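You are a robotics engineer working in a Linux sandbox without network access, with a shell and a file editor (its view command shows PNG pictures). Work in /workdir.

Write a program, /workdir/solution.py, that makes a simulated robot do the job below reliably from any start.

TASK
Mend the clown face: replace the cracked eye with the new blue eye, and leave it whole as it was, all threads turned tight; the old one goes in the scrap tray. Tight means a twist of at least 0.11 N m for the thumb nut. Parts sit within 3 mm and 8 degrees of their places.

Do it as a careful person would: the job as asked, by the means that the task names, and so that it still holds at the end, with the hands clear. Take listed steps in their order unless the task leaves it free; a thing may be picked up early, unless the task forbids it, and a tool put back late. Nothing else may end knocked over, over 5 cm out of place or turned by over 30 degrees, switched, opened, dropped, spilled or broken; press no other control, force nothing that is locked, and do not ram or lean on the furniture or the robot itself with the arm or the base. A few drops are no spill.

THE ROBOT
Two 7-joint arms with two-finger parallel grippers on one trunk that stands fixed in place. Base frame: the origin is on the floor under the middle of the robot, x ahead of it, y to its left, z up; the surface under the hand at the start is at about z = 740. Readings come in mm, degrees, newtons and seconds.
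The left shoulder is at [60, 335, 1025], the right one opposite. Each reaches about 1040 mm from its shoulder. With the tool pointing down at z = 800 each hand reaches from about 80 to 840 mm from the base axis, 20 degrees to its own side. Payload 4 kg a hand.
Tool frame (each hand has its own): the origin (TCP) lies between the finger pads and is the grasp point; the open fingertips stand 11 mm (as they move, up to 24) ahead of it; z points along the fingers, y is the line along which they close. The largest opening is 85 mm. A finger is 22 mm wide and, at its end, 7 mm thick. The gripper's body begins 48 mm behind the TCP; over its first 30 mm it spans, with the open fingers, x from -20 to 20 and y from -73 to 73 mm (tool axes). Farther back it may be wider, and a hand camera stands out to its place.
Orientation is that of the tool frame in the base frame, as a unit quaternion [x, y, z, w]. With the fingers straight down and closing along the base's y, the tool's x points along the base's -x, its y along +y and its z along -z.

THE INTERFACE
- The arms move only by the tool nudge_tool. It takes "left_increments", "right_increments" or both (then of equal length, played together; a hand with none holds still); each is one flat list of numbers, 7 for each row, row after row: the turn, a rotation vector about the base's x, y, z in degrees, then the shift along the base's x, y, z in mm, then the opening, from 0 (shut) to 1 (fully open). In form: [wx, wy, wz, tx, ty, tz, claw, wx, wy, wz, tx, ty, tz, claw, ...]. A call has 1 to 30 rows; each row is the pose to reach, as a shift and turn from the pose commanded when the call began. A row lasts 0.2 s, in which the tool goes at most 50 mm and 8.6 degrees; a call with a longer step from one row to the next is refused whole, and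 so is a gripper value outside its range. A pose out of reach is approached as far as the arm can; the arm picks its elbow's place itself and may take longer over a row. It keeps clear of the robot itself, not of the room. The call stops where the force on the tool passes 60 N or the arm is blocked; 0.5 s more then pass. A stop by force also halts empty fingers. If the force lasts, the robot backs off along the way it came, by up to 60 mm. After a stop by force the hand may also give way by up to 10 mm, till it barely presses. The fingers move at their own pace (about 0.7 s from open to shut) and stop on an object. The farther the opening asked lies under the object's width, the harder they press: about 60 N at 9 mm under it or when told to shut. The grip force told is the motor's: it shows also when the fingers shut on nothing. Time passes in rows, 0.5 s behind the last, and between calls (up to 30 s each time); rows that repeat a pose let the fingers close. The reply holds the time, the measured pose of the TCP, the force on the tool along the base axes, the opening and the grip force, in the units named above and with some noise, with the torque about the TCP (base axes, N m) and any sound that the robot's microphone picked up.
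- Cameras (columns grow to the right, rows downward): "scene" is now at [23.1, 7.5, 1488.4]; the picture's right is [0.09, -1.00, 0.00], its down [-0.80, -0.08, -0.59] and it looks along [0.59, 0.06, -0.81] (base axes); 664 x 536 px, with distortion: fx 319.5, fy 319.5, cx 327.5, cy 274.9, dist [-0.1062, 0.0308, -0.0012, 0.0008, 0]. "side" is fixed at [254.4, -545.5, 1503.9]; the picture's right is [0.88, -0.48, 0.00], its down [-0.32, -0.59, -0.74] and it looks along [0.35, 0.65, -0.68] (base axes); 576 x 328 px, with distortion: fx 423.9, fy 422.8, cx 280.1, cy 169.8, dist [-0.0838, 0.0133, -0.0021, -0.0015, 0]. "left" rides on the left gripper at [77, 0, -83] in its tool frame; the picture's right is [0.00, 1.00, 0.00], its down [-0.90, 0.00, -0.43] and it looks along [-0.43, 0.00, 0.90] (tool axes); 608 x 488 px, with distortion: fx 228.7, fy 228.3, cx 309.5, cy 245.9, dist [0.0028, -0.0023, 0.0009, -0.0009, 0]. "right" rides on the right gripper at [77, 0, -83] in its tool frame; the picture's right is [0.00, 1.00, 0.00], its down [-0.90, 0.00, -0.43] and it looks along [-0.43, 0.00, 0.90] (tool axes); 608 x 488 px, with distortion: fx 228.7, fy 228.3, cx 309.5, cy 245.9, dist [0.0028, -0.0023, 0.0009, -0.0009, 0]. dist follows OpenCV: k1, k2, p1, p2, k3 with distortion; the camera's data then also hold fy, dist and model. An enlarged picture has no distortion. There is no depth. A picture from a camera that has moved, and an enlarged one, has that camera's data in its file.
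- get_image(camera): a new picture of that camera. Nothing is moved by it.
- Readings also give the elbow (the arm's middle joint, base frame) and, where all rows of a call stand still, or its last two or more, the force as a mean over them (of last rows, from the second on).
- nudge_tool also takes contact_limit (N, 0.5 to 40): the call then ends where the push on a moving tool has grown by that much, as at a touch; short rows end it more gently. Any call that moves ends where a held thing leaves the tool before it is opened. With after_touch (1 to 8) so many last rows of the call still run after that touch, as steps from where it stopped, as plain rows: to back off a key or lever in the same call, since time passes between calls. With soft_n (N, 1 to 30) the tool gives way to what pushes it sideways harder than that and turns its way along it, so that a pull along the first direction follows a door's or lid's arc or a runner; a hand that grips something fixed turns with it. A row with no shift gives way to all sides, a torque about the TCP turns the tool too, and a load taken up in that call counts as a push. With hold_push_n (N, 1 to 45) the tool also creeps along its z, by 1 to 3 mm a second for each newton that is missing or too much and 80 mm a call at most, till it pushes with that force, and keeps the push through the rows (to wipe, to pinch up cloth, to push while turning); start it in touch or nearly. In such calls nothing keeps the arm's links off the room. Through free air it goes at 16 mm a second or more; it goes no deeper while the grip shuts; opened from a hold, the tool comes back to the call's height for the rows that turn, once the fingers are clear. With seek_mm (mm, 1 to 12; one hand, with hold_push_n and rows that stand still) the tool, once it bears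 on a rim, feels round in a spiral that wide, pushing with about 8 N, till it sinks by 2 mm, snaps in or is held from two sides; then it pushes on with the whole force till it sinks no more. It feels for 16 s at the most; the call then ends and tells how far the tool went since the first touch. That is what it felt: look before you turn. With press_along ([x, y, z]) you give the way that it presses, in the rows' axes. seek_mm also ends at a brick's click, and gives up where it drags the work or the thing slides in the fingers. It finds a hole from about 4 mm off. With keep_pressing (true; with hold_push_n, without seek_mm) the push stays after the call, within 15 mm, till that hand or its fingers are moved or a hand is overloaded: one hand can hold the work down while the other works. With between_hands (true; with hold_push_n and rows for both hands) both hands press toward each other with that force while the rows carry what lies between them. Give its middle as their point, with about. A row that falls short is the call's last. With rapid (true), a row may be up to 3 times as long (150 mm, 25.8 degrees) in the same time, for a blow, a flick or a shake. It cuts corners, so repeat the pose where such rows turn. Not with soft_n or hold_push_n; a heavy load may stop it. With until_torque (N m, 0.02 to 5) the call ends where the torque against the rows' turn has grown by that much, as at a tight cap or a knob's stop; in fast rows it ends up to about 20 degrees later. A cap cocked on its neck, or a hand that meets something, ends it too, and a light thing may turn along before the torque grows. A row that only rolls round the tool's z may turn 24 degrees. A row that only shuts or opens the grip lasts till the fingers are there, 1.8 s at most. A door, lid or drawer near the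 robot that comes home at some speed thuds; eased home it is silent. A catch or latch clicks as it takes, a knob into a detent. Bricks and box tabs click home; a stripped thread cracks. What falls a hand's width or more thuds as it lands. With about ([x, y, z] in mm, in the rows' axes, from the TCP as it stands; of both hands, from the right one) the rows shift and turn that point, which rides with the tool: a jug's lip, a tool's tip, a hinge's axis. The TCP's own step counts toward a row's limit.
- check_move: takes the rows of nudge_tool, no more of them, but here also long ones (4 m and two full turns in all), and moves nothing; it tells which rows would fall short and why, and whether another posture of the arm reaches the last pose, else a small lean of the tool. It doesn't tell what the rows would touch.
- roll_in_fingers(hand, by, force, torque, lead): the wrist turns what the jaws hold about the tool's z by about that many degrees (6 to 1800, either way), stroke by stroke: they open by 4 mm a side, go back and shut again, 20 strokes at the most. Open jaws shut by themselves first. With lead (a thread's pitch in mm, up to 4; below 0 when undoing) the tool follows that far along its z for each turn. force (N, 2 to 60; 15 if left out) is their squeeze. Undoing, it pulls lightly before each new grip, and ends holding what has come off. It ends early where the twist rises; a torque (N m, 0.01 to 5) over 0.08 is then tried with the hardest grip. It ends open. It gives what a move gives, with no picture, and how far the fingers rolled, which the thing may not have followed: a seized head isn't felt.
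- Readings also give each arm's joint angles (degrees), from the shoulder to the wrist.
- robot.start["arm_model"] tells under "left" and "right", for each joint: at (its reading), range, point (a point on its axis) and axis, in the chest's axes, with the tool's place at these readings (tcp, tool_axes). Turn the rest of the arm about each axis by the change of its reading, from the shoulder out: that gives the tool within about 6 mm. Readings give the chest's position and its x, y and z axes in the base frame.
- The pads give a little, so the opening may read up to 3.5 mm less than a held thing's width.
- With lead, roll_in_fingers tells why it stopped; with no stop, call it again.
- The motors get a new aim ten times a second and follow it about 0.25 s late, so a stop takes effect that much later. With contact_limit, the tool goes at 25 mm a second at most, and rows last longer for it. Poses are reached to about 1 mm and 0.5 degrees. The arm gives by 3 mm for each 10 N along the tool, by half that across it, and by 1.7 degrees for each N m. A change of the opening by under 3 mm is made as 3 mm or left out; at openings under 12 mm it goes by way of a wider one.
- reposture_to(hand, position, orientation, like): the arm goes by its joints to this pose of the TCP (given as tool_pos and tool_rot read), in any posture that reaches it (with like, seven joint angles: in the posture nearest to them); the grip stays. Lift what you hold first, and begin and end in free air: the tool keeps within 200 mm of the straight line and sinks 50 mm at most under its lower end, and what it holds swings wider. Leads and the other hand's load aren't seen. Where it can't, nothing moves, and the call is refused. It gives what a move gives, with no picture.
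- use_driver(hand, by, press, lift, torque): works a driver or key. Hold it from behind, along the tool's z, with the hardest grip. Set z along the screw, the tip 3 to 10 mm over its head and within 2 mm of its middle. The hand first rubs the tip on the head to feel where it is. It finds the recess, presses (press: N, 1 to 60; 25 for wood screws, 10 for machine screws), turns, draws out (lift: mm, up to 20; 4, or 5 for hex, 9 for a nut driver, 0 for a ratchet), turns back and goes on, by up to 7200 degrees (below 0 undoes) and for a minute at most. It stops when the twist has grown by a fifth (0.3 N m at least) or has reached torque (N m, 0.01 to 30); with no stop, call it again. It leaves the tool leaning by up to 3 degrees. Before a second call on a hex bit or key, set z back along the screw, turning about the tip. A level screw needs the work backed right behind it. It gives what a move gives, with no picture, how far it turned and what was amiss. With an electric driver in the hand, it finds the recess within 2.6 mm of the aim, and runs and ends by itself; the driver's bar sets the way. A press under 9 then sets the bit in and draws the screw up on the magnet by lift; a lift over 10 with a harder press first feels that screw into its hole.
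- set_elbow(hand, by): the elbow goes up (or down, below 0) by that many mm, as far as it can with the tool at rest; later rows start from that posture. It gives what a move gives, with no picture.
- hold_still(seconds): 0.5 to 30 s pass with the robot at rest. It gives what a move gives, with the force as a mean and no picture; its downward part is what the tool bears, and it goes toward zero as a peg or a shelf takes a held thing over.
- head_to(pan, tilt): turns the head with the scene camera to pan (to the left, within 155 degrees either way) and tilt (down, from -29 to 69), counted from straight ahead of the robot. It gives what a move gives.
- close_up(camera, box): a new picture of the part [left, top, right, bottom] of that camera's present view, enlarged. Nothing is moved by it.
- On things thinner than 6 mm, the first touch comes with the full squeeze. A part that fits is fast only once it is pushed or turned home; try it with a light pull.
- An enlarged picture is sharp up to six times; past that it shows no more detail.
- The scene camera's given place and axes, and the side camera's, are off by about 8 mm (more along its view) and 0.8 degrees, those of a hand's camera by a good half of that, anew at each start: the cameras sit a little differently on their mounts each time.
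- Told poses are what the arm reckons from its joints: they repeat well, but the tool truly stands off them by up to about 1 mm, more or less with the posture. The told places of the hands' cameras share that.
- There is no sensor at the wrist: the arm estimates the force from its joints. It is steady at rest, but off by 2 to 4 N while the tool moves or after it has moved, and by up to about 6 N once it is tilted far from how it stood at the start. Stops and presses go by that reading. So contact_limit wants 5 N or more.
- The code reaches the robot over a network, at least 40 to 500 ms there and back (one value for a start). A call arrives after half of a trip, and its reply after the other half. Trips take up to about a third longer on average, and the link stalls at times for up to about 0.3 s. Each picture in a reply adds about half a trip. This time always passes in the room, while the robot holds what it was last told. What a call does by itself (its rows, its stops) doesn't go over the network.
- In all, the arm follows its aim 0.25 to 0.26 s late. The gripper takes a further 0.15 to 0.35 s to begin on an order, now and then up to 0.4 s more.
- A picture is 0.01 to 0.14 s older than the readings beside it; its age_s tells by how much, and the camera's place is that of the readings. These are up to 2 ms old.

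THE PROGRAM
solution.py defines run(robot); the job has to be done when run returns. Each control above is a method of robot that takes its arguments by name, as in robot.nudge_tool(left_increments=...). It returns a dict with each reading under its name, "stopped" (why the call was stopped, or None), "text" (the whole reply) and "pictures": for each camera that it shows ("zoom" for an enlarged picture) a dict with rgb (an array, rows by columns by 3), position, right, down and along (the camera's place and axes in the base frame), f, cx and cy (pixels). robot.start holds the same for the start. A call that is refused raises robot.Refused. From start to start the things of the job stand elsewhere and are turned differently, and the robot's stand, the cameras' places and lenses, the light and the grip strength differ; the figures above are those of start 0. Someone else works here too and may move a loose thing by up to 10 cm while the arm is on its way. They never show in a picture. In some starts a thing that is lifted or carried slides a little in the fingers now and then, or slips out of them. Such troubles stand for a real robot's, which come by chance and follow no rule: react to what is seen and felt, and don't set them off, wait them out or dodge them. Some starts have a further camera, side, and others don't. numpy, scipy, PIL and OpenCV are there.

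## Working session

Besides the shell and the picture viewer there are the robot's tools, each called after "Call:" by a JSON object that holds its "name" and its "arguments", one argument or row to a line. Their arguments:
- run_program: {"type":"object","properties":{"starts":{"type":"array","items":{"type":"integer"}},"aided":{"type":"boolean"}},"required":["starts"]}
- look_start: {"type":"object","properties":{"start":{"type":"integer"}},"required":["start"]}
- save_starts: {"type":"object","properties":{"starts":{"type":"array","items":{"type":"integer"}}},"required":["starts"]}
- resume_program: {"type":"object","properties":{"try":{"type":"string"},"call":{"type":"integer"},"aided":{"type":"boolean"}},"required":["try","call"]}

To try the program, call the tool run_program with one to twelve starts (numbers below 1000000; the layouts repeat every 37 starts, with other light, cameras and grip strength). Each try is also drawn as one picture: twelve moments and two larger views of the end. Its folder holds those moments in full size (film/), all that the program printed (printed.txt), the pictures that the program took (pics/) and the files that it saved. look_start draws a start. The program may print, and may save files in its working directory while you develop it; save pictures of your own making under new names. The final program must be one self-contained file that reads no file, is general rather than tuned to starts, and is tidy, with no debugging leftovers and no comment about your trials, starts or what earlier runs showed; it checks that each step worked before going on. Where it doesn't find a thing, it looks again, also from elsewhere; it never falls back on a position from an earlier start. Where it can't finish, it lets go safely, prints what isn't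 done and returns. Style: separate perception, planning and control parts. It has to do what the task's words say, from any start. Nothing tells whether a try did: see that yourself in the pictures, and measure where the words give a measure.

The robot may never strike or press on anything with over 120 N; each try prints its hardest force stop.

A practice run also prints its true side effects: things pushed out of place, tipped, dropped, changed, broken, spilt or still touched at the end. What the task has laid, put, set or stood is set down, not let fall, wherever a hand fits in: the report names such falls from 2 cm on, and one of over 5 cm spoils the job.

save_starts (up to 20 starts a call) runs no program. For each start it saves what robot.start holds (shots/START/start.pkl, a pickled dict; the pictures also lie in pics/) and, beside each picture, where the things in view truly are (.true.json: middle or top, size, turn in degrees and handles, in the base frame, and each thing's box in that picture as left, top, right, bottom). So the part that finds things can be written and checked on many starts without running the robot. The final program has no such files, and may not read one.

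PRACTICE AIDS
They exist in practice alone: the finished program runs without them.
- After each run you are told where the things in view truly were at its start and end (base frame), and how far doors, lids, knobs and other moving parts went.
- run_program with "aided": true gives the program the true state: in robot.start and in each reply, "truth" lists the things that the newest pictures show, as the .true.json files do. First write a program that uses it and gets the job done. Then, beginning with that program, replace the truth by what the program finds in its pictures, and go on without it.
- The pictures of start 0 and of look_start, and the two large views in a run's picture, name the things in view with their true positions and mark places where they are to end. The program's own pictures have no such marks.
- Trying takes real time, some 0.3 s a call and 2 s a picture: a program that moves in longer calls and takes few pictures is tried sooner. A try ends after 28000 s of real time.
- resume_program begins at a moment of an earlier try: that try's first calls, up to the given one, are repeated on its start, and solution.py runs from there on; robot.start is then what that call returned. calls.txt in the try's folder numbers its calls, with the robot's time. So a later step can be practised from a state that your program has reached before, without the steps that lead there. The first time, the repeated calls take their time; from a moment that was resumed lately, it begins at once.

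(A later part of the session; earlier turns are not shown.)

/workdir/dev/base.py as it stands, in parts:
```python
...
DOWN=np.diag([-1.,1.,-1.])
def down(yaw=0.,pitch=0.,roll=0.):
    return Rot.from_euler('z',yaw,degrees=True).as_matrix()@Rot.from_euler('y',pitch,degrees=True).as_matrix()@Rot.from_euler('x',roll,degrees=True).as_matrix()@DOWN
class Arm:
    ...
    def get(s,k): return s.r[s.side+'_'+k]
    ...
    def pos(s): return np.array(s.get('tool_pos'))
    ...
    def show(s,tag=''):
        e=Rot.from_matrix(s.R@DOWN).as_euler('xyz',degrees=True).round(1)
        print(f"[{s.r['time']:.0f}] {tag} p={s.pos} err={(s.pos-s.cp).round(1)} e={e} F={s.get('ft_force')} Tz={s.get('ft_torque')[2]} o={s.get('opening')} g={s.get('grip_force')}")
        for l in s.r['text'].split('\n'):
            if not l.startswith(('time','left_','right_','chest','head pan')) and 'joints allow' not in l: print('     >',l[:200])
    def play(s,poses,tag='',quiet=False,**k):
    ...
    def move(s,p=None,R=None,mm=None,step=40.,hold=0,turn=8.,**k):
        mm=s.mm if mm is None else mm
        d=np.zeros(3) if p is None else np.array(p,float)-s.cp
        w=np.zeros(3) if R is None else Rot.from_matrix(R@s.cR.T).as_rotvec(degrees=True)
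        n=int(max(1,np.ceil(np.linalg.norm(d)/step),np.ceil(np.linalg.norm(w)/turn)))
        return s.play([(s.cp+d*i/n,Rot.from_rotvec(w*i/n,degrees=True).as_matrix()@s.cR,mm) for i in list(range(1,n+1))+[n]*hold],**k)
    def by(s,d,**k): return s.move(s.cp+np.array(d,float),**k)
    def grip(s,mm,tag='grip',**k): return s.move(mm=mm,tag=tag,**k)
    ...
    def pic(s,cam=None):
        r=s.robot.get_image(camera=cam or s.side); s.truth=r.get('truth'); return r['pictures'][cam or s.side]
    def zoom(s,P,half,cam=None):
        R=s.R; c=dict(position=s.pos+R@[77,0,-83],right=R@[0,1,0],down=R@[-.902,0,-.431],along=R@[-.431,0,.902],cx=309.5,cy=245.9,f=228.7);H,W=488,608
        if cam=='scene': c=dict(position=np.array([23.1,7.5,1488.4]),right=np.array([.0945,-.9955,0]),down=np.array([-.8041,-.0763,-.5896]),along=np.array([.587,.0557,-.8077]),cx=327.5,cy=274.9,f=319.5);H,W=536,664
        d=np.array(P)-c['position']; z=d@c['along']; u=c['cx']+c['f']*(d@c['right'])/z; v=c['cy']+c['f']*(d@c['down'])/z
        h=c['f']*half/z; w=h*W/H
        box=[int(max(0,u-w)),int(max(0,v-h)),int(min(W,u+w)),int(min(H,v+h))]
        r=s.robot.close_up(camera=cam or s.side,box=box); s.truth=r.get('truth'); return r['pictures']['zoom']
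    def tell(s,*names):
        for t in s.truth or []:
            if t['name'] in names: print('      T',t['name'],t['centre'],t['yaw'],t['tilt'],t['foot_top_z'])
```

```bash
cd /workdir
tail -1 runs/012_start0/calls.txt; cat > dev/x.py <<'E'
def probe(a,P,z0,z1,offs,tag):
    for o in offs:
        q=np.array([P[0]+o[0],P[1]+o[1]])
        a.move([*q,z0],quiet=True); a.move([*q,z1],contact_limit=6,step=2,quiet=True)
        print(tag,o,'stop at',a.pos,a.get('ft_force'),bool(a.r['stopped']),[l for l in a.r['text'].split('\n') if 'heard' in l])
        a.move([*q,z0],step=8,quiet=True)
def run(robot):
    N=np.array([584.,-65,0]); A=38; D=5; z=828.4
    def at(yaw,z,mm,D=D): return (N+[0,0,z]+down(yaw)@[D,0,0],down(yaw),mm)
    a=Arm(robot,'right',mm=24)
    for mm,kw in ((12,{}),(12,dict(until_torque=.15)),(8,dict(until_torque=.2)),(8,{}),(8,{})):
        a.play([at(20,z,24)]*2,quiet=True) if abs(Rot.from_matrix(a.cR@DOWN).as_euler('xyz',degrees=True)[2]-20)<24 else a.move(*at(20,z,24),quiet=True)
        a.play([at(20,z,mm)]*3,tag='shut')
        a.play([at(20-3*k,z,mm) for k in range(1,11)],tag=f'turn {mm} {kw}',**kw)
        a.move(hold=3,tag='hold'); 
        if mm==12 and not kw: print(a.r.keys())
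        a.move(mm=24,hold=2,tag='released')
        a.zoom(N+[0,0,810],30); a.tell('thumb nut')
    a.by([0,0,60],quiet=True); a.move([480,-201,880],down(),mm=32,quiet=True)
    a.move([480.5,-201,799.2],step=20,quiet=True); a.grip(0)
    a.by([0,0,100],quiet=True); a.move([596,-65,900],quiet=True); a.zoom([600,-65,860],60); a.tell('face plate')
    probe(a,[596,-65],866,845,[(2,0),(-2,0),(0,2),(0,-2),(1,1),(0,0)],'plate')
    a.move([596,-65,845],contact_limit=6,step=2)
    for k in range(8):
        a.by([0,0,-1.5],hold=2,tag='press')
    a.zoom([600,-65,830],60); a.tell('face plate')
E
cat dev/base.py dev/x.py > solution.py
```

```text
265 517.0 s nudge_tool
```

Call:
{"name": "resume_program", "arguments": {
  "try": "012_start0",
  "call": 265,
  "aided": true
}}

```text
start 0: the program ran to its end; ended at 608 s after 65 calls; force stops 0; side effects: mend face is still touched; picture: runs/013_start0/film.png
truly, at the start (base frame, mm): blue eye middle [614.0, -47.0, 804.0], turned -90.0 degrees; blue eye middle [492.0, 14.0, 757.0], turned 76.0 degrees; face plate middle [605.0, -65.0, 818.0], turned -90.0 degrees; cracked eye middle [614.0, -83.0, 804.0], turned -90.0 degrees; mend scrap top [593.0, 78.0, 744.0], turned -128.0 degrees; pinned hair strip middle [541.0, 254.0, 756.0], turned 0.0 degrees; pinned hair strip middle [485.0, 254.0, 756.0], turned 0.0 degrees; pinned hair strip middle [597.0, 254.0, 756.0], turned 0.0 degrees; scrap tray middle [593.0, 78.0, 751.0], turned -128.0 degrees; pinned hair strip middle [653.0, 254.0, 756.0], turned 0.0 degrees; pinned hair strip middle [709.0, 254.0, 756.0], turned 0.0 degrees; pinned hair strip middle [765.0, 254.0, 756.0], turned 0.0 degrees; leaflet middle [843.0, -70.0, 873.0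], turned -84.0 degrees
truly, at the end (base frame, mm): blue eye middle [614.0, -47.0, 804.0], turned -101.0 degrees; blue eye middle [614.0, -83.0, 804.0], turned 78.0 degrees; eye clamp middle [602.0, -66.0, 797.0], turned -91.0 degrees; thumb nut middle [584.0, -65.0, 807.0], turned -24.0 degrees; face plate middle [606.0, -65.0, 819.0], turned -89.0 degrees; cracked eye middle [594.0, 79.0, 761.0], turned -90.0 degrees; mend scrap top [593.0, 78.0, 744.0], turned -128.0 degrees; scrap tray middle [593.0, 78.0, 751.0], turned -128.0 degrees; leaflet middle [843.0, -70.0, 873.0], turned -84.0 degrees; pinned hair strip middle [485.0, 254.0, 756.0], turned 0.0 degrees; pinned hair strip middle [541.0, 254.0, 756.0], turned 0.0 degrees; pinned hair strip middle [597.0, 254.0, 756.0], turned 0.0 degrees; pinned hair strip middle [653.0, 254.0, 756.0], turned 0.0 degrees; pinned hair strip middle [709.0, 254.0, 756.0], turned 0.0 degrees; pinned hair strip middle [765.0, 254.0, 756.0], turned 0.0 degrees
err=[-0.5 -0.5  0.1] e=[-0.   0.2 -9.8] F=[0.1, 0.3, -0.8] Tz=-0.01 o=24.1 g=0.0
      T thumb nut [584.0, -65.0, 807.0] -23.0 0 [802.0, 813.0]
[552] shut p=[579.  -66.8 828.7] err=[-0.3 -0.1  0.3] e=[ 0.2  0.2 20.1] F=[0.7, 2.3, 0.1] Tz=0.09 o=18.7 g=56.6
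[555] turn 8 {} p=[578.5 -63.9 828.7] err=[-0.6  0.2  0.3] e=[-0.   0.1 -8.9] F=[-2.0, 2.4, -1.2] Tz=0.44 o=18.4 g=52.5
[556] hold p=[578.5 -63.9 828.7] err=[-0.6  0.2  0.3] e=[ 0.1  0.2 -9.3] F=[-2.1, 3.1, -1.5] Tz=0.14 o=18.4 g=52.5
[558] released p=[579.3 -63.9 828.6] err=[0.2 0.2 0.2] e=[ 0.1  0.2 -9.8] F=[0.2, 0.8, -0.7] Tz=0.07 o=24.1 g=0.1
      T thumb nut [584.0, -65.0, 807.0] -24.0 0 [802.0, 813.0]
[565] grip p=[ 480.6 -201.7  799.3] err=[ 0.1 -0.7  0.1] e=[0.  0.2 0.2] F=[0.3, 1.3, 1.0] Tz=-0.05 o=18.7 g=60.1
      T face plate [606.0, -66.0, 866.0] -90.0 0 [839.0, 892.0]
plate (2, 0) stop at [598.9 -66.1 854.8] [0.3, 1.4, -0.2] True []
plate (-2, 0) stop at [595.1 -65.4 852.7] [1.5, -0.2, 0.5] True []
plate (0, 2) stop at [596.5 -63.9 853.2] [0.2, -0.7, 0.1] True []
plate (0, -2) stop at [596.7 -66.3 853.6] [-0.5, 3.1, -0.1] True []
plate (1, 1) stop at [597.3 -64.7 853.9] [-0.5, 0.1, 0.3] True []
plate (0, 0) stop at [596.  -65.5 852.9] [0.0, 0.6, 0.9] True []
[598]  p=[596.4 -65.2 852.7] err=[ 0.4 -0.2  0. ] e=[-0.3 -0.1  0.3] F=[-0.3, 0.5, 1.1] Tz=0.1 o=18.7 g=59.4
     > stopped in row 10 (right hand): the force on the tool changed by as much as was asked; the commanded pose now lies on the row's line, as far along as the tool got
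[599] press p=[596.4 -65.1 852.6] err=[ 0.4 -0.1  1.4] e=[-0.3 -0.2  0.3] F=[-0.4, 0.6, 2.6] Tz=0.11 o=18.7 g=59.6
[600] press p=[596.3 -65.2 852.5] err=[ 0.3 -0.2  2.8] e=[-0.3 -0.3  0.5] F=[-0.9, 1.3, 5.7] Tz=0.12 o=18.7 g=59.5
[601] press p=[596.2 -64.9 852.3] err=[0.2 0.1 4.1] e=[-0.5 -0.3  0.5] F=[-1.4, 0.6, 7.0] Tz=0.09 o=18.7 g=59.9
[603] press p=[596.1 -64.9 852.2] err=[0.1 0.1 5.5] e=[-0.5 -0.5  0.5] F=[-2.0, 0.9, 10.2] Tz=0.1 o=18.7 g=59.6
[604] press p=[596.1 -64.8 852.2] err=[0.1 0.2 7. ] e=[-0.5 -0.5  0.5] F=[-2.2, 0.6, 11.7] Tz=0.1 o=18.7 g=59.8
[605] press p=[596.1 -64.9 852.2] err=[0.1 0.1 8.5] e=[-0.5 -0.5  0.5] F=[-2.3, 0.4, 13.2] Tz=0.09 o=18.7 g=59.3
[606] press p=[596.1 -64.7 852.2] err=[ 0.1  0.3 10. ] e=[-0.3 -0.5  0.5] F=[-3.2, -0.1, 16.0] Tz=0.1 o=18.7 g=59.8
[607] press p=[596.1 -64.7 852.2] err=[ 0.1  0.3 11.5] e=[-0.2 -0.5  0.5] F=[-3.6, -0.7, 17.6] Tz=0.09 o=18.7 g=59.5
      T face plate [606.0, -65.0, 819.0] -89.0 0 [793.0, 845.0]
```

```bash
cd /workdir; head -36 runs/013_start0/printed.txt | cut -c1-330 | sed 's/p=.*e=\[/e=[/'
```

```text
[520] shut e=[-0.2 -0.2 19.9] F=[1.0, 1.5, 0.2] Tz=-0.06 o=18.0 g=34.9
[523] turn 12 {} e=[-0.2  0.1 -9.5] F=[-1.8, 1.5, -1.4] Tz=0.18 o=18.7 g=39.4
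[524] hold e=[-0.2  0.1 -9.8] F=[-2.2, 2.0, -1.2] Tz=0.14 o=18.7 g=39.2
dict_keys(['stopped', 'text', 'time', 'left_tool_pos', 'left_tool_rot', 'left_ft_force', 'left_mean force', 'left_ft_torque', 'left_opening', 'left_grip_force', 'left_joint angles', 'left_elbow', 'right_tool_pos', 'right_tool_rot', 'right_ft_force', 'right_mean force', 'right_ft_torque', 'right_opening', 'right_grip_force', 'rig
[526] released e=[ -0.2   0.1 -10.2] F=[0.4, 0.5, -1.4] Tz=0.07 o=24.1 g=0.2
      T thumb nut [584.0, -65.0, 807.0] -9.0 0 [802.0, 813.0]
[529] shut e=[ 0.   0.1 19.9] F=[0.5, 1.3, -0.6] Tz=-0.1 o=18.4 g=31.7
[530] turn 12 {'until_torque': 0.15} e=[-0.3  0.2 13.1] F=[0.4, 2.3, -0.7] Tz=-0.15 o=17.6 g=29.5
     > stopped in row 4 (right hand): the torque grew by the amount asked; the commanded pose is now the measured one
[532] hold e=[-0.3  0.  13.3] F=[1.4, 1.6, -0.7] Tz=-0.09 o=17.6 g=30.0
[533] released e=[-0.3  0.  13.3] F=[0.4, 1.6, -1.0] Tz=-0.03 o=24.1 g=0.1
      T thumb nut [584.0, -65.0, 807.0] -9.0 0 [802.0, 813.0]
[536] shut e=[-0.2  0.2 20. ] F=[0.1, 2.6, 0.2] Tz=-0.17 o=18.4 g=54.8
[537] turn 8 {'until_torque': 0.2} e=[-0.1  0.1 14. ] F=[0.8, 0.5, -0.5] Tz=-0.03 o=17.6 g=52.8
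     > stopped in row 4 (right hand): the torque grew by the amount asked; the commanded pose is now the measured one
[539] hold e=[-0.2  0.  14.2] F=[1.9, -0.6, 0.0] Tz=0.05 o=17.6 g=53.1
[540] released e=[-0.2  0.  14.2] F=[1.4, 0.2, -0.3] Tz=0.08 o=23.8 g=0.1
      T thumb nut [584.0, -65.0, 807.0] -9.0 0 [802.0, 813.0]
[543] shut e=[ 0.   0.  20.1] F=[-1.1, 1.9, -0.2] Tz=0.02 o=18.0 g=58.0
[546] turn 8 {} e=[-0.   0.2 -8.8] F=[-1.5, 1.4, -1.9] Tz=0.6 o=18.4 g=59.7
[547] hold e=[-0.   0.2 -9.2] F=[-0.4, 2.1, -2.1] Tz=0.27 o=18.4 g=59.6
[549] released e=[-0.   0.2 -9.8] F=[0.1, 0.3, -0.8] Tz=-0.01 o=24.1 g=0.0
      T thumb nut [584.0, -65.0, 807.0] -23.0 0 [802.0, 813.0]
[552] shut e=[ 0.2  0.2 20.1] F=[0.7, 2.3, 0.1] Tz=0.09 o=18.7 g=56.6
[555] turn 8 {} e=[-0.   0.1 -8.9] F=[-2.0, 2.4, -1.2] Tz=0.44 o=18.4 g=52.5
[556] hold e=[ 0.1  0.2 -9.3] F=[-2.1, 3.1, -1.5] Tz=0.14 o=18.4 g=52.5
[558] released e=[ 0.1  0.2 -9.8] F=[0.2, 0.8, -0.7] Tz=0.07 o=24.1 g=0.1
      T thumb nut [584.0, -65.0, 807.0] -24.0 0 [802.0, 813.0]
[565] grip e=[0.  0.2 0.2] F=[0.3, 1.3, 1.0] Tz=-0.05 o=18.7 g=60.1
      T face plate [606.0, -66.0, 866.0] -90.0 0 [839.0, 892.0]
plate (2, 0) stop at [598.9 -66.1 854.8] [0.3, 1.4, -0.2] True []
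plate (-2, 0) stop at [595.1 -65.4 852.7] [1.5, -0.2, 0.5] True []
plate (0, 2) stop at [596.5 -63.9 853.2] [0.2, -0.7, 0.1] True []
plate (0, -2) stop at [596.7 -66.3 853.6] [-0.5, 3.1, -0.1] True []
plate (1, 1) stop at [597.3 -64.7 853.9] [-0.5, 0.1, 0.3] True []
plate (0, 0) stop at [596.  -65.5 852.9] [0.0, 0.6, 0.9] True []
```

```bash
cd /workdir
tail -1 runs/013_start0/calls.txt; cat > dev/x.py <<'E'
def run(robot):
    a=Arm(robot,'right',mm=0,p=[596,-65,840.7])
    a.move([596,-65,852])
    for f in (20,28,36,45):
        a.r=robot.nudge_tool(right_increments=[0,0,0,0,0,0,0]*10,hold_push_n=f); a.show(f'push {f}'); print(a.get('mean force'), a.r.get('heard'))
        a.cp=a.pos
        a.zoom([600,-65,830],60); a.tell('face plate')
    a.move(hold=2)
    a.by([0,0,3],hold=3)
    a.by([0,0,-3],hold=3)
    a.grip(32); a.by([0,0,60]); a.zoom([600,-65,830],60); a.tell('face plate')
E
cat dev/base.py dev/x.py > solution.py
```

```text
330 607.6 s close_up
```

Call:
{"name": "resume_program", "arguments": {
  "try": "013_start0",
  "call": 330,
  "aided": true
}}

```text
start 0: the program ran to its end; ended at 627 s after 15 calls; force stops 0; side effects: none; picture: runs/014_start0/film.png
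truly, at the start (base frame, mm): blue eye middle [614.0, -47.0, 804.0], turned -90.0 degrees; blue eye middle [492.0, 14.0, 757.0], turned 76.0 degrees; face plate middle [605.0, -65.0, 818.0], turned -90.0 degrees; cracked eye middle [614.0, -83.0, 804.0], turned -90.0 degrees; mend scrap top [593.0, 78.0, 744.0], turned -128.0 degrees; pinned hair strip middle [541.0, 254.0, 756.0], turned 0.0 degrees; pinned hair strip middle [485.0, 254.0, 756.0], turned 0.0 degrees; pinned hair strip middle [597.0, 254.0, 756.0], turned 0.0 degrees; scrap tray middle [593.0, 78.0, 751.0], turned -128.0 degrees; pinned hair strip middle [653.0, 254.0, 756.0], turned 0.0 degrees; pinned hair strip middle [709.0, 254.0, 756.0], turned 0.0 degrees; pinned hair strip middle [765.0, 254.0, 756.0], turned 0.0 degrees; leaflet middle [843.0, -70.0, 873.0], turned -84.0 degrees
truly, at the end (base frame, mm): blue eye middle [614.0, -47.0, 804.0], turned -101.0 degrees; blue eye middle [614.0, -83.0, 804.0], turned 78.0 degrees; eye clamp middle [602.0, -66.0, 797.0], turned -91.0 degrees; thumb nut middle [584.0, -65.0, 807.0], turned -24.0 degrees; face plate middle [605.0, -65.0, 818.0], turned -90.0 degrees; cracked eye middle [594.0, 79.0, 761.0], turned -90.0 degrees; mend scrap top [593.0, 78.0, 744.0], turned -128.0 degrees; scrap tray middle [593.0, 78.0, 751.0], turned -128.0 degrees; leaflet middle [843.0, -70.0, 873.0], turned -84.0 degrees; pinned hair strip middle [485.0, 254.0, 756.0], turned 0.0 degrees; pinned hair strip middle [541.0, 254.0, 756.0], turned 0.0 degrees; pinned hair strip middle [597.0, 254.0, 756.0], turned 0.0 degrees; pinned hair strip middle [653.0, 254.0, 756.0], turned 0.0 degrees; pinned hair strip middle [709.0, 254.0, 756.0], turned 0.0 degrees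; pinned hair strip middle [765.0, 254.0, 756.0], turned 0.0 degrees
[608]  p=[595.8 -65.4 852.5] err=[-0.2 -0.4  0.5] e=[-0.2 -0.1  0.5] F=[0.4, 2.0, 1.3] Tz=0.1 o=18.7 g=60.2
[611] push 20 p=[596.  -64.5 852.1] err=[0.  0.5 0.1] e=[-0.2 -0.3  0.5] F=[-4.5, -0.5, 20.1] Tz=0.12 o=18.7 g=59.3
[-3.77, -0.04, 17.52] None
      T face plate [606.0, -65.0, 819.0] -89.0 0 [793.0, 845.0]
[614] push 28 p=[596.1 -64.3 852. ] err=[ 0.1  0.2 -0.1] e=[-0.1 -0.6  0.5] F=[-6.8, -2.4, 27.6] Tz=0.11 o=18.7 g=59.7
[-6.6, -1.99, 26.93] None
      T face plate [606.0, -64.0, 819.0] -89.0 0 [793.0, 845.0]
[617] push 36 p=[595.3 -64.6 850.9] err=[-0.8 -0.3 -1.1] e=[-0.1 -0.8  0.5] F=[-10.7, -4.3, 36.1] Tz=0.15 o=18.7 g=60.2
     > heard: snap
[-9.97, -3.82, 34.64] snap
      T face plate [605.0, -65.0, 818.0] -90.0 0 [792.0, 844.0]
[620] push 45 p=[595.3 -64.6 850.8] err=[ 0.   0.  -0.1] e=[-0.  -0.9  0.5] F=[-10.9, -5.2, 44.5] Tz=0.17 o=18.7 g=59.5
[-10.79, -4.93, 43.67] None
      T face plate [605.0, -65.0, 818.0] -90.0 0 [792.0, 844.0]
[621]  p=[595.3 -64.6 850.8] err=[0. 0. 0.] e=[-0.  -0.9  0.5] F=[-11.2, -5.1, 44.7] Tz=0.18 o=18.7 g=59.4
[622]  p=[595.3 -64.6 850.8] err=[ 0.  0. -3.] e=[-0.  -0.9  0.5] F=[-10.0, -4.2, 39.9] Tz=0.18 o=18.7 g=59.6
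[624]  p=[595.3 -64.6 850.8] err=[0. 0. 0.] e=[-0.  -0.9  0.5] F=[-11.1, -5.1, 44.6] Tz=0.19 o=18.7 g=59.3
[626] grip p=[595.3 -64.8 850.7] err=[ 0.  -0.2 -0.1] e=[-0.  -0.9  0.5] F=[0.7, 1.9, -0.5] Tz=0.17 o=32.0 g=0.1
[627]  p=[595.5 -65.3 881.6] err=[  0.2  -0.7 -29.2] e=[-0.1  0.1  0.5] F=[0.7, 1.0, -1.0] Tz=0.14 o=32.0 g=0.0
      T face plate [605.0, -65.0, 818.0] -90.0 0 [792.0, 844.0]
```

```bash
cd /workdir
cat > dev/collect.py <<'E'
SH={'left':np.array([60,335,1025.]),'right':np.array([60,-335,1025.])}
def ori(yaw,pitch=0): return down(yaw,-pitch)
def dist(side,p,R): return np.linalg.norm(np.array(p)-309.5*R[:,2]-SH[side])
def run(robot):
    L=Arm(robot,'left');Rr=Arm(robot,'right')
    L.move([380,400,1080],down(),quiet=True); Rr.r=L.r; Rr.move([380,-400,1080],down(),quiet=True); L.r=Rr.r
    robot.head_to(pan=0,tilt=50)
    r=robot.get_image(camera='scene'); log=[]
    def rec(tag,a,pic,truth): log.append(dict(tag=tag,pic=pic,truth=truth,side=a.side,p=a.pos,R=a.R,o=a.get('opening'),t=a.r['time']))
    rec('scene',L,r['pictures']['scene'],r['truth'])
    H=np.array([t for t in r['truth'] if t['name']=='face plate'][0]['centre'],float);H[2]=0
    side='left' if H[1]>0 else 'right'; a=L if side=='left' else Rr; sg=1 if side=='left' else -1
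    known={}
    def upd(tr):
        for t in tr:
            n=t['name']
            if n=='blue eye' and np.hypot(t['centre'][0]-H[0]-9,t['centre'][1]-H[1]-18)<3: n='good eye'
            if 'centre' in t: known[n]=t
    upd(r['truth'])
    def wide(tag,cam=None):
        p=a.pic(cam); upd(a.truth); rec(tag,a,p,a.truth)
    def zoom(tag,P,half):
        p=a.zoom(P,half); upd(a.truth); rec(tag,a,p,a.truth)
    def lean(p,yaw,pitch=0):
        while dist(side,p,ori(yaw,pitch))>722 and pitch<30: pitch+=1
        return pitch
    def go(p,yaw=0,pitch=0,mm=None,**k):
        k.setdefault('quiet',True); a.move(p,ori(yaw,pitch),mm=mm,**k)
        if 'out of reach' in a.r['text'] or (a.r['stopped'] and 'contact_limit' not in k): a.show('!!'); a.cp,a.cR=a.pos,a.R
        elif a.r.get('heard'): a.show('heard')
    def goz(z,**k):
        k.setdefault('quiet',True); a.move([*a.cp[:2],z],**k)
        if 'out of reach' in a.r['text'] or (a.r['stopped'] and 'contact_limit' not in k): a.show('!!'); a.cp,a.cR=a.pos,a.R
        elif a.r.get('heard'): a.show('heard')
    NOSE=H+[-9.5,0,835]
    try:
        for yaw,pitch,off in [(0,0,(0,0,120)),(0,18,(0,0,60)),(-30*sg,5,(0,0,60)),(0,0,(0,0,55)),(35*sg,0,(0,0,55)),(75*sg,0,(0,0,55)),(75*sg,0,(0,0,110)),(50*sg,18,(0,0,60)),(0,0,(0,60*-sg,70))]:
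            while True:
                R=ori(yaw,pitch); p=NOSE-R@off
                if dist(side,p,R)<722: break
                NO=NOSE; off=np.array(off,float)-R.T@((SH[side]-p)*[1,1,0]/70)
            go(p,yaw,pitch,mm=85)
            if off[2]>115: wide('survey')
            zoom('calib',NOSE+[5,0,-12],60)
        print(robot.check_move(**{side+'_increments':[0,0,0,0,0,10,1,0,0,0,200,0,0,1]}).get('text'),'|',robot.check_move(**{side+'_increments':[0,0,0,0,0,10,1]}))
        def inhand(name,tag,half=30):
            zoom(tag+' '+name,a.pos+a.R@[0,0,20],half); t=known[name]
            print(f"[{a.r['time']:.0f}] {tag} {name}: rel",(a.R.T@(t['centre']-a.pos)).round(1),'yaw',t['yaw'],'tilt',t['tilt'],'o',a.get('opening'),'g',a.get('grip_force'))
            return t
        def grasp(name,off,yaw,mm,pitch=0,half=35,top=900):
            for i in range(3):
                c=np.array(known[name]['centre']); P=c+off
                pt=lean(P+[0,0,45],yaw,pitch); p=P-ori(yaw,pt)[:,2]*16
                go([*p[:2],max(a.cp[2],p[2]+55)],yaw,max(pt,lean([*p[:2],max(a.cp[2],p[2]+55)],yaw))); go(p+[0,0,55],yaw,pt,mm=85 if half>40 else mm); zoom('look '+name,c,half)
                if np.linalg.norm(known[name]['centre']-c)<2: break
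                print('MOVED',name,c,known[name]['centre'])
            a.grip(mm,quiet=True); go(p,yaw,pt,step=15); a.grip(0,quiet=True); inhand(name,'gripped',half); return p,pt
        def setdown(name,xy,z,yaw,pt,mm,half=35):
            go([*xy,a.cp[2]],yaw,pt); goz(z+12); inhand(name,'carried',half); goz(z-8,contact_limit=5,step=3); a.grip(mm,quiet=True); goz(z+55); zoom('set '+name,known[name]['centre'],half)
        def fit(name,p,yaw,pt,clear,ok=1.5,half=35):
            go(p+[0,0,clear+12],yaw,pt); t=inhand(name,'over',half)
            go(p+[0,0,clear],yaw,pt); goz(p[2]-4,contact_limit=5,step=2); print('  first try',(a.pos-p).round(1))
            if a.pos[2]>p[2]+ok:
                a.r=robot.nudge_tool(**{side+'_increments':[0]*14},hold_push_n=6,seek_mm=3,press_along=[0,0,-1]); a.cp=a.pos; a.show('seek')
                goz(p[2]-4,contact_limit=5,step=2); print('  after seek',(a.pos-p).round(1))
            inhand(name,'in',half)
        def spot(rad):
            best=None
            for dx in range(-240,-90,10):
                for dy in range(-180,130,10):
                    q=H[:2]+[dx,dy]; d=min([np.linalg.norm(q-t['centre'][:2])-max(t['size'][:2])*.65 for n,t in known.items() if n in('blue eye','scrap tray','face plate','thumb nut','eye clamp')]+[np.linalg.norm(q-H[:2])-80])
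                    s=min(d-rad,45)-.1*np.hypot(dx,dy)
                    if best is None or s>best[0]: best=(s,q)
            return best[1]
        pP,ptP=grasp('face plate',[-9.5,0,17.3],0,32,half=60)
        goz(pP[2]+38,step=4); a.show('pulled'); inhand('face plate','lifted',60)
        setdown('face plate',spot(50),799,0,ptP,34,60); goz(870)
        N=H+[-21,0,0]; A=38
        go(N+[0,0,875],mm=85,pitch=lean(N+[0,0,875],0)); zoom('inside',H+[0,0,800],50); wide('inside')
        def at(yaw,z,mm): return (N+[0,0,z]+down(yaw)@[5,0,0],down(yaw),mm)
        z=827.5; go(at(-A,850,0)[0],-A,mm=24); goz(z,step=10)
        for i in range(10):
            rows=[]
            for j in range(3):
                rows+=[at(-A,z,12 if i else 8)]+[at(-A+A*k/2,z+.05*k,12 if i else 8) for k in (1,2,3,4)]; z+=.17
                rows+=[at(A,z,24)]+[at(A-A*k/2,z,24) for k in (1,2,3,4)]
            a.play(rows,quiet=i>0 and i<9)
            if i%3==0: zoom('unscrew',N+[0,0,812],30); print(known['thumb nut']['foot_top_z'],known['thumb nut']['yaw'])
        pN=N+[0,0,833.8]; go(pN); a.grip(0,quiet=True); inhand('thumb nut','gripped'); goz(850,step=4); inhand('thumb nut','lifted')
        setdown('thumb nut',spot(15),765.5,0,0,26); goz(860)
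        pC,ptC=grasp('eye clamp',[-16,0,3.5],0,26,half=45); goz(pC[2]+38,step=5); inhand('eye clamp','lifted',45)
        setdown('eye clamp',spot(45)-[15,0],764.5,0,ptC,26,45); goz(865)
        YE=60*sg
        pE,ptE=grasp('cracked eye',[0,0,7],YE,27); goz(pE[2]+42,step=10); inhand('cracked eye','lifted'); wide('tray','scene')
        c=np.array(known['scrap tray']['centre'][:2]); pt=lean([*c,865],0)
        go([*c,865],0,pt); wide('tray'); print('tray moved',np.array(known['scrap tray']['centre'][:2])-c)
        setdown('cracked eye',np.array(known['scrap tray']['centre'][:2]),784,0,lean([*c,800],0),28,55); goz(865); wide('eye','scene')
        go(H+[-20,0,930],0,lean(H+[-20,0,930],0),mm=85); wide('eye'); zoom('socket',H+[0,0,800],50)
        p,pt=grasp('blue eye',[0,0,7],0,30); go([*p[:2],870],0,lean([*p[:2],870],0,pt)); inhand('blue eye','lifted')
        pe=H+[9,-18,811]-ori(YE,pt)[:,2]*16; go([*pe[:2],870],YE,pt); fit('blue eye',pe,YE,pt,9); a.grip(27,quiet=True); goz(870); zoom('eyes',H+[0,0,800],50)
        grasp('eye clamp',[-16,0,4],0,26,pitch=ptC,half=45); goz(860); inhand('eye clamp','lifted',45); go([*pC[:2],860],0,ptC); fit('eye clamp',pC,0,ptC,30,half=45); a.grip(26,quiet=True); goz(865); zoom('clamped',H+[0,0,800],50)
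        grasp('thumb nut',[0,0,4.3],0,28); goz(855); inhand('thumb nut','lifted'); go([*pN[:2],855]); fit('thumb nut',pN,0,0,8); a.grip(24,quiet=True)
        z=832.5; go(at(A,z,0)[0],A)
        for i in range(10):
            rows=[]
            for j in range(3):
                rows+=[at(A,z,12)]+[at(A-A*k/2,z-.2*k,12) for k in (1,2,3,4)]; z=max(828,z-.17)
                rows+=[at(-A,z,24)]+[at(-A+A*k/2,z,24) for k in (1,2,3,4)]
            a.play(rows,quiet=True)
            if i%3==0: zoom('screw',N+[0,0,812],30); print(known['thumb nut']['foot_top_z'],known['thumb nut']['yaw'])
        for i in range(3):
            a.play([at(A,z,10.5)]*2,quiet=True); t0=a.get('ft_torque')[2]
            a.play([at(A-A*k/4,z,10.5) for k in range(1,9)],quiet=True); t1=a.get('ft_torque')[2]; g=a.get('grip_force')
            a.play([at(-A,z,24)]*2,quiet=True); t2=a.get('ft_torque')[2]; zoom('tight',N+[0,0,812],30); print('twist',t0,t1,t2,'grip',g,known['thumb nut']['yaw'],a.r.get('heard'))
            a.play([at(-A+A*k/2,z,24) for k in (1,2,3,4)],quiet=True)
        goz(870)
        grasp('face plate',[-9.5,0,17.3],0,32,pitch=ptP,half=60); goz(892); inhand('face plate','lifted',60); go([*pP[:2],892],0,ptP); fit('face plate',pP,0,ptP,12,ok=2.5,half=60)
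        z=a.cp[2]
        for k in range(12):
            goz(a.cp[2]-3,hold=1); print('   press',a.pos[2],a.get('ft_force'))
            if a.r.get('heard') or a.get('ft_force')[2]>48: break
        goz(z-1); a.grip(34); go(pP+[-20,0,55],0,ptP+5); zoom('end',NOSE,60)
    finally:
        pickle.dump(log,open('log.pkl','wb'))
E
cat dev/base.py dev/collect.py > solution.py
```

```text
(no output)
```

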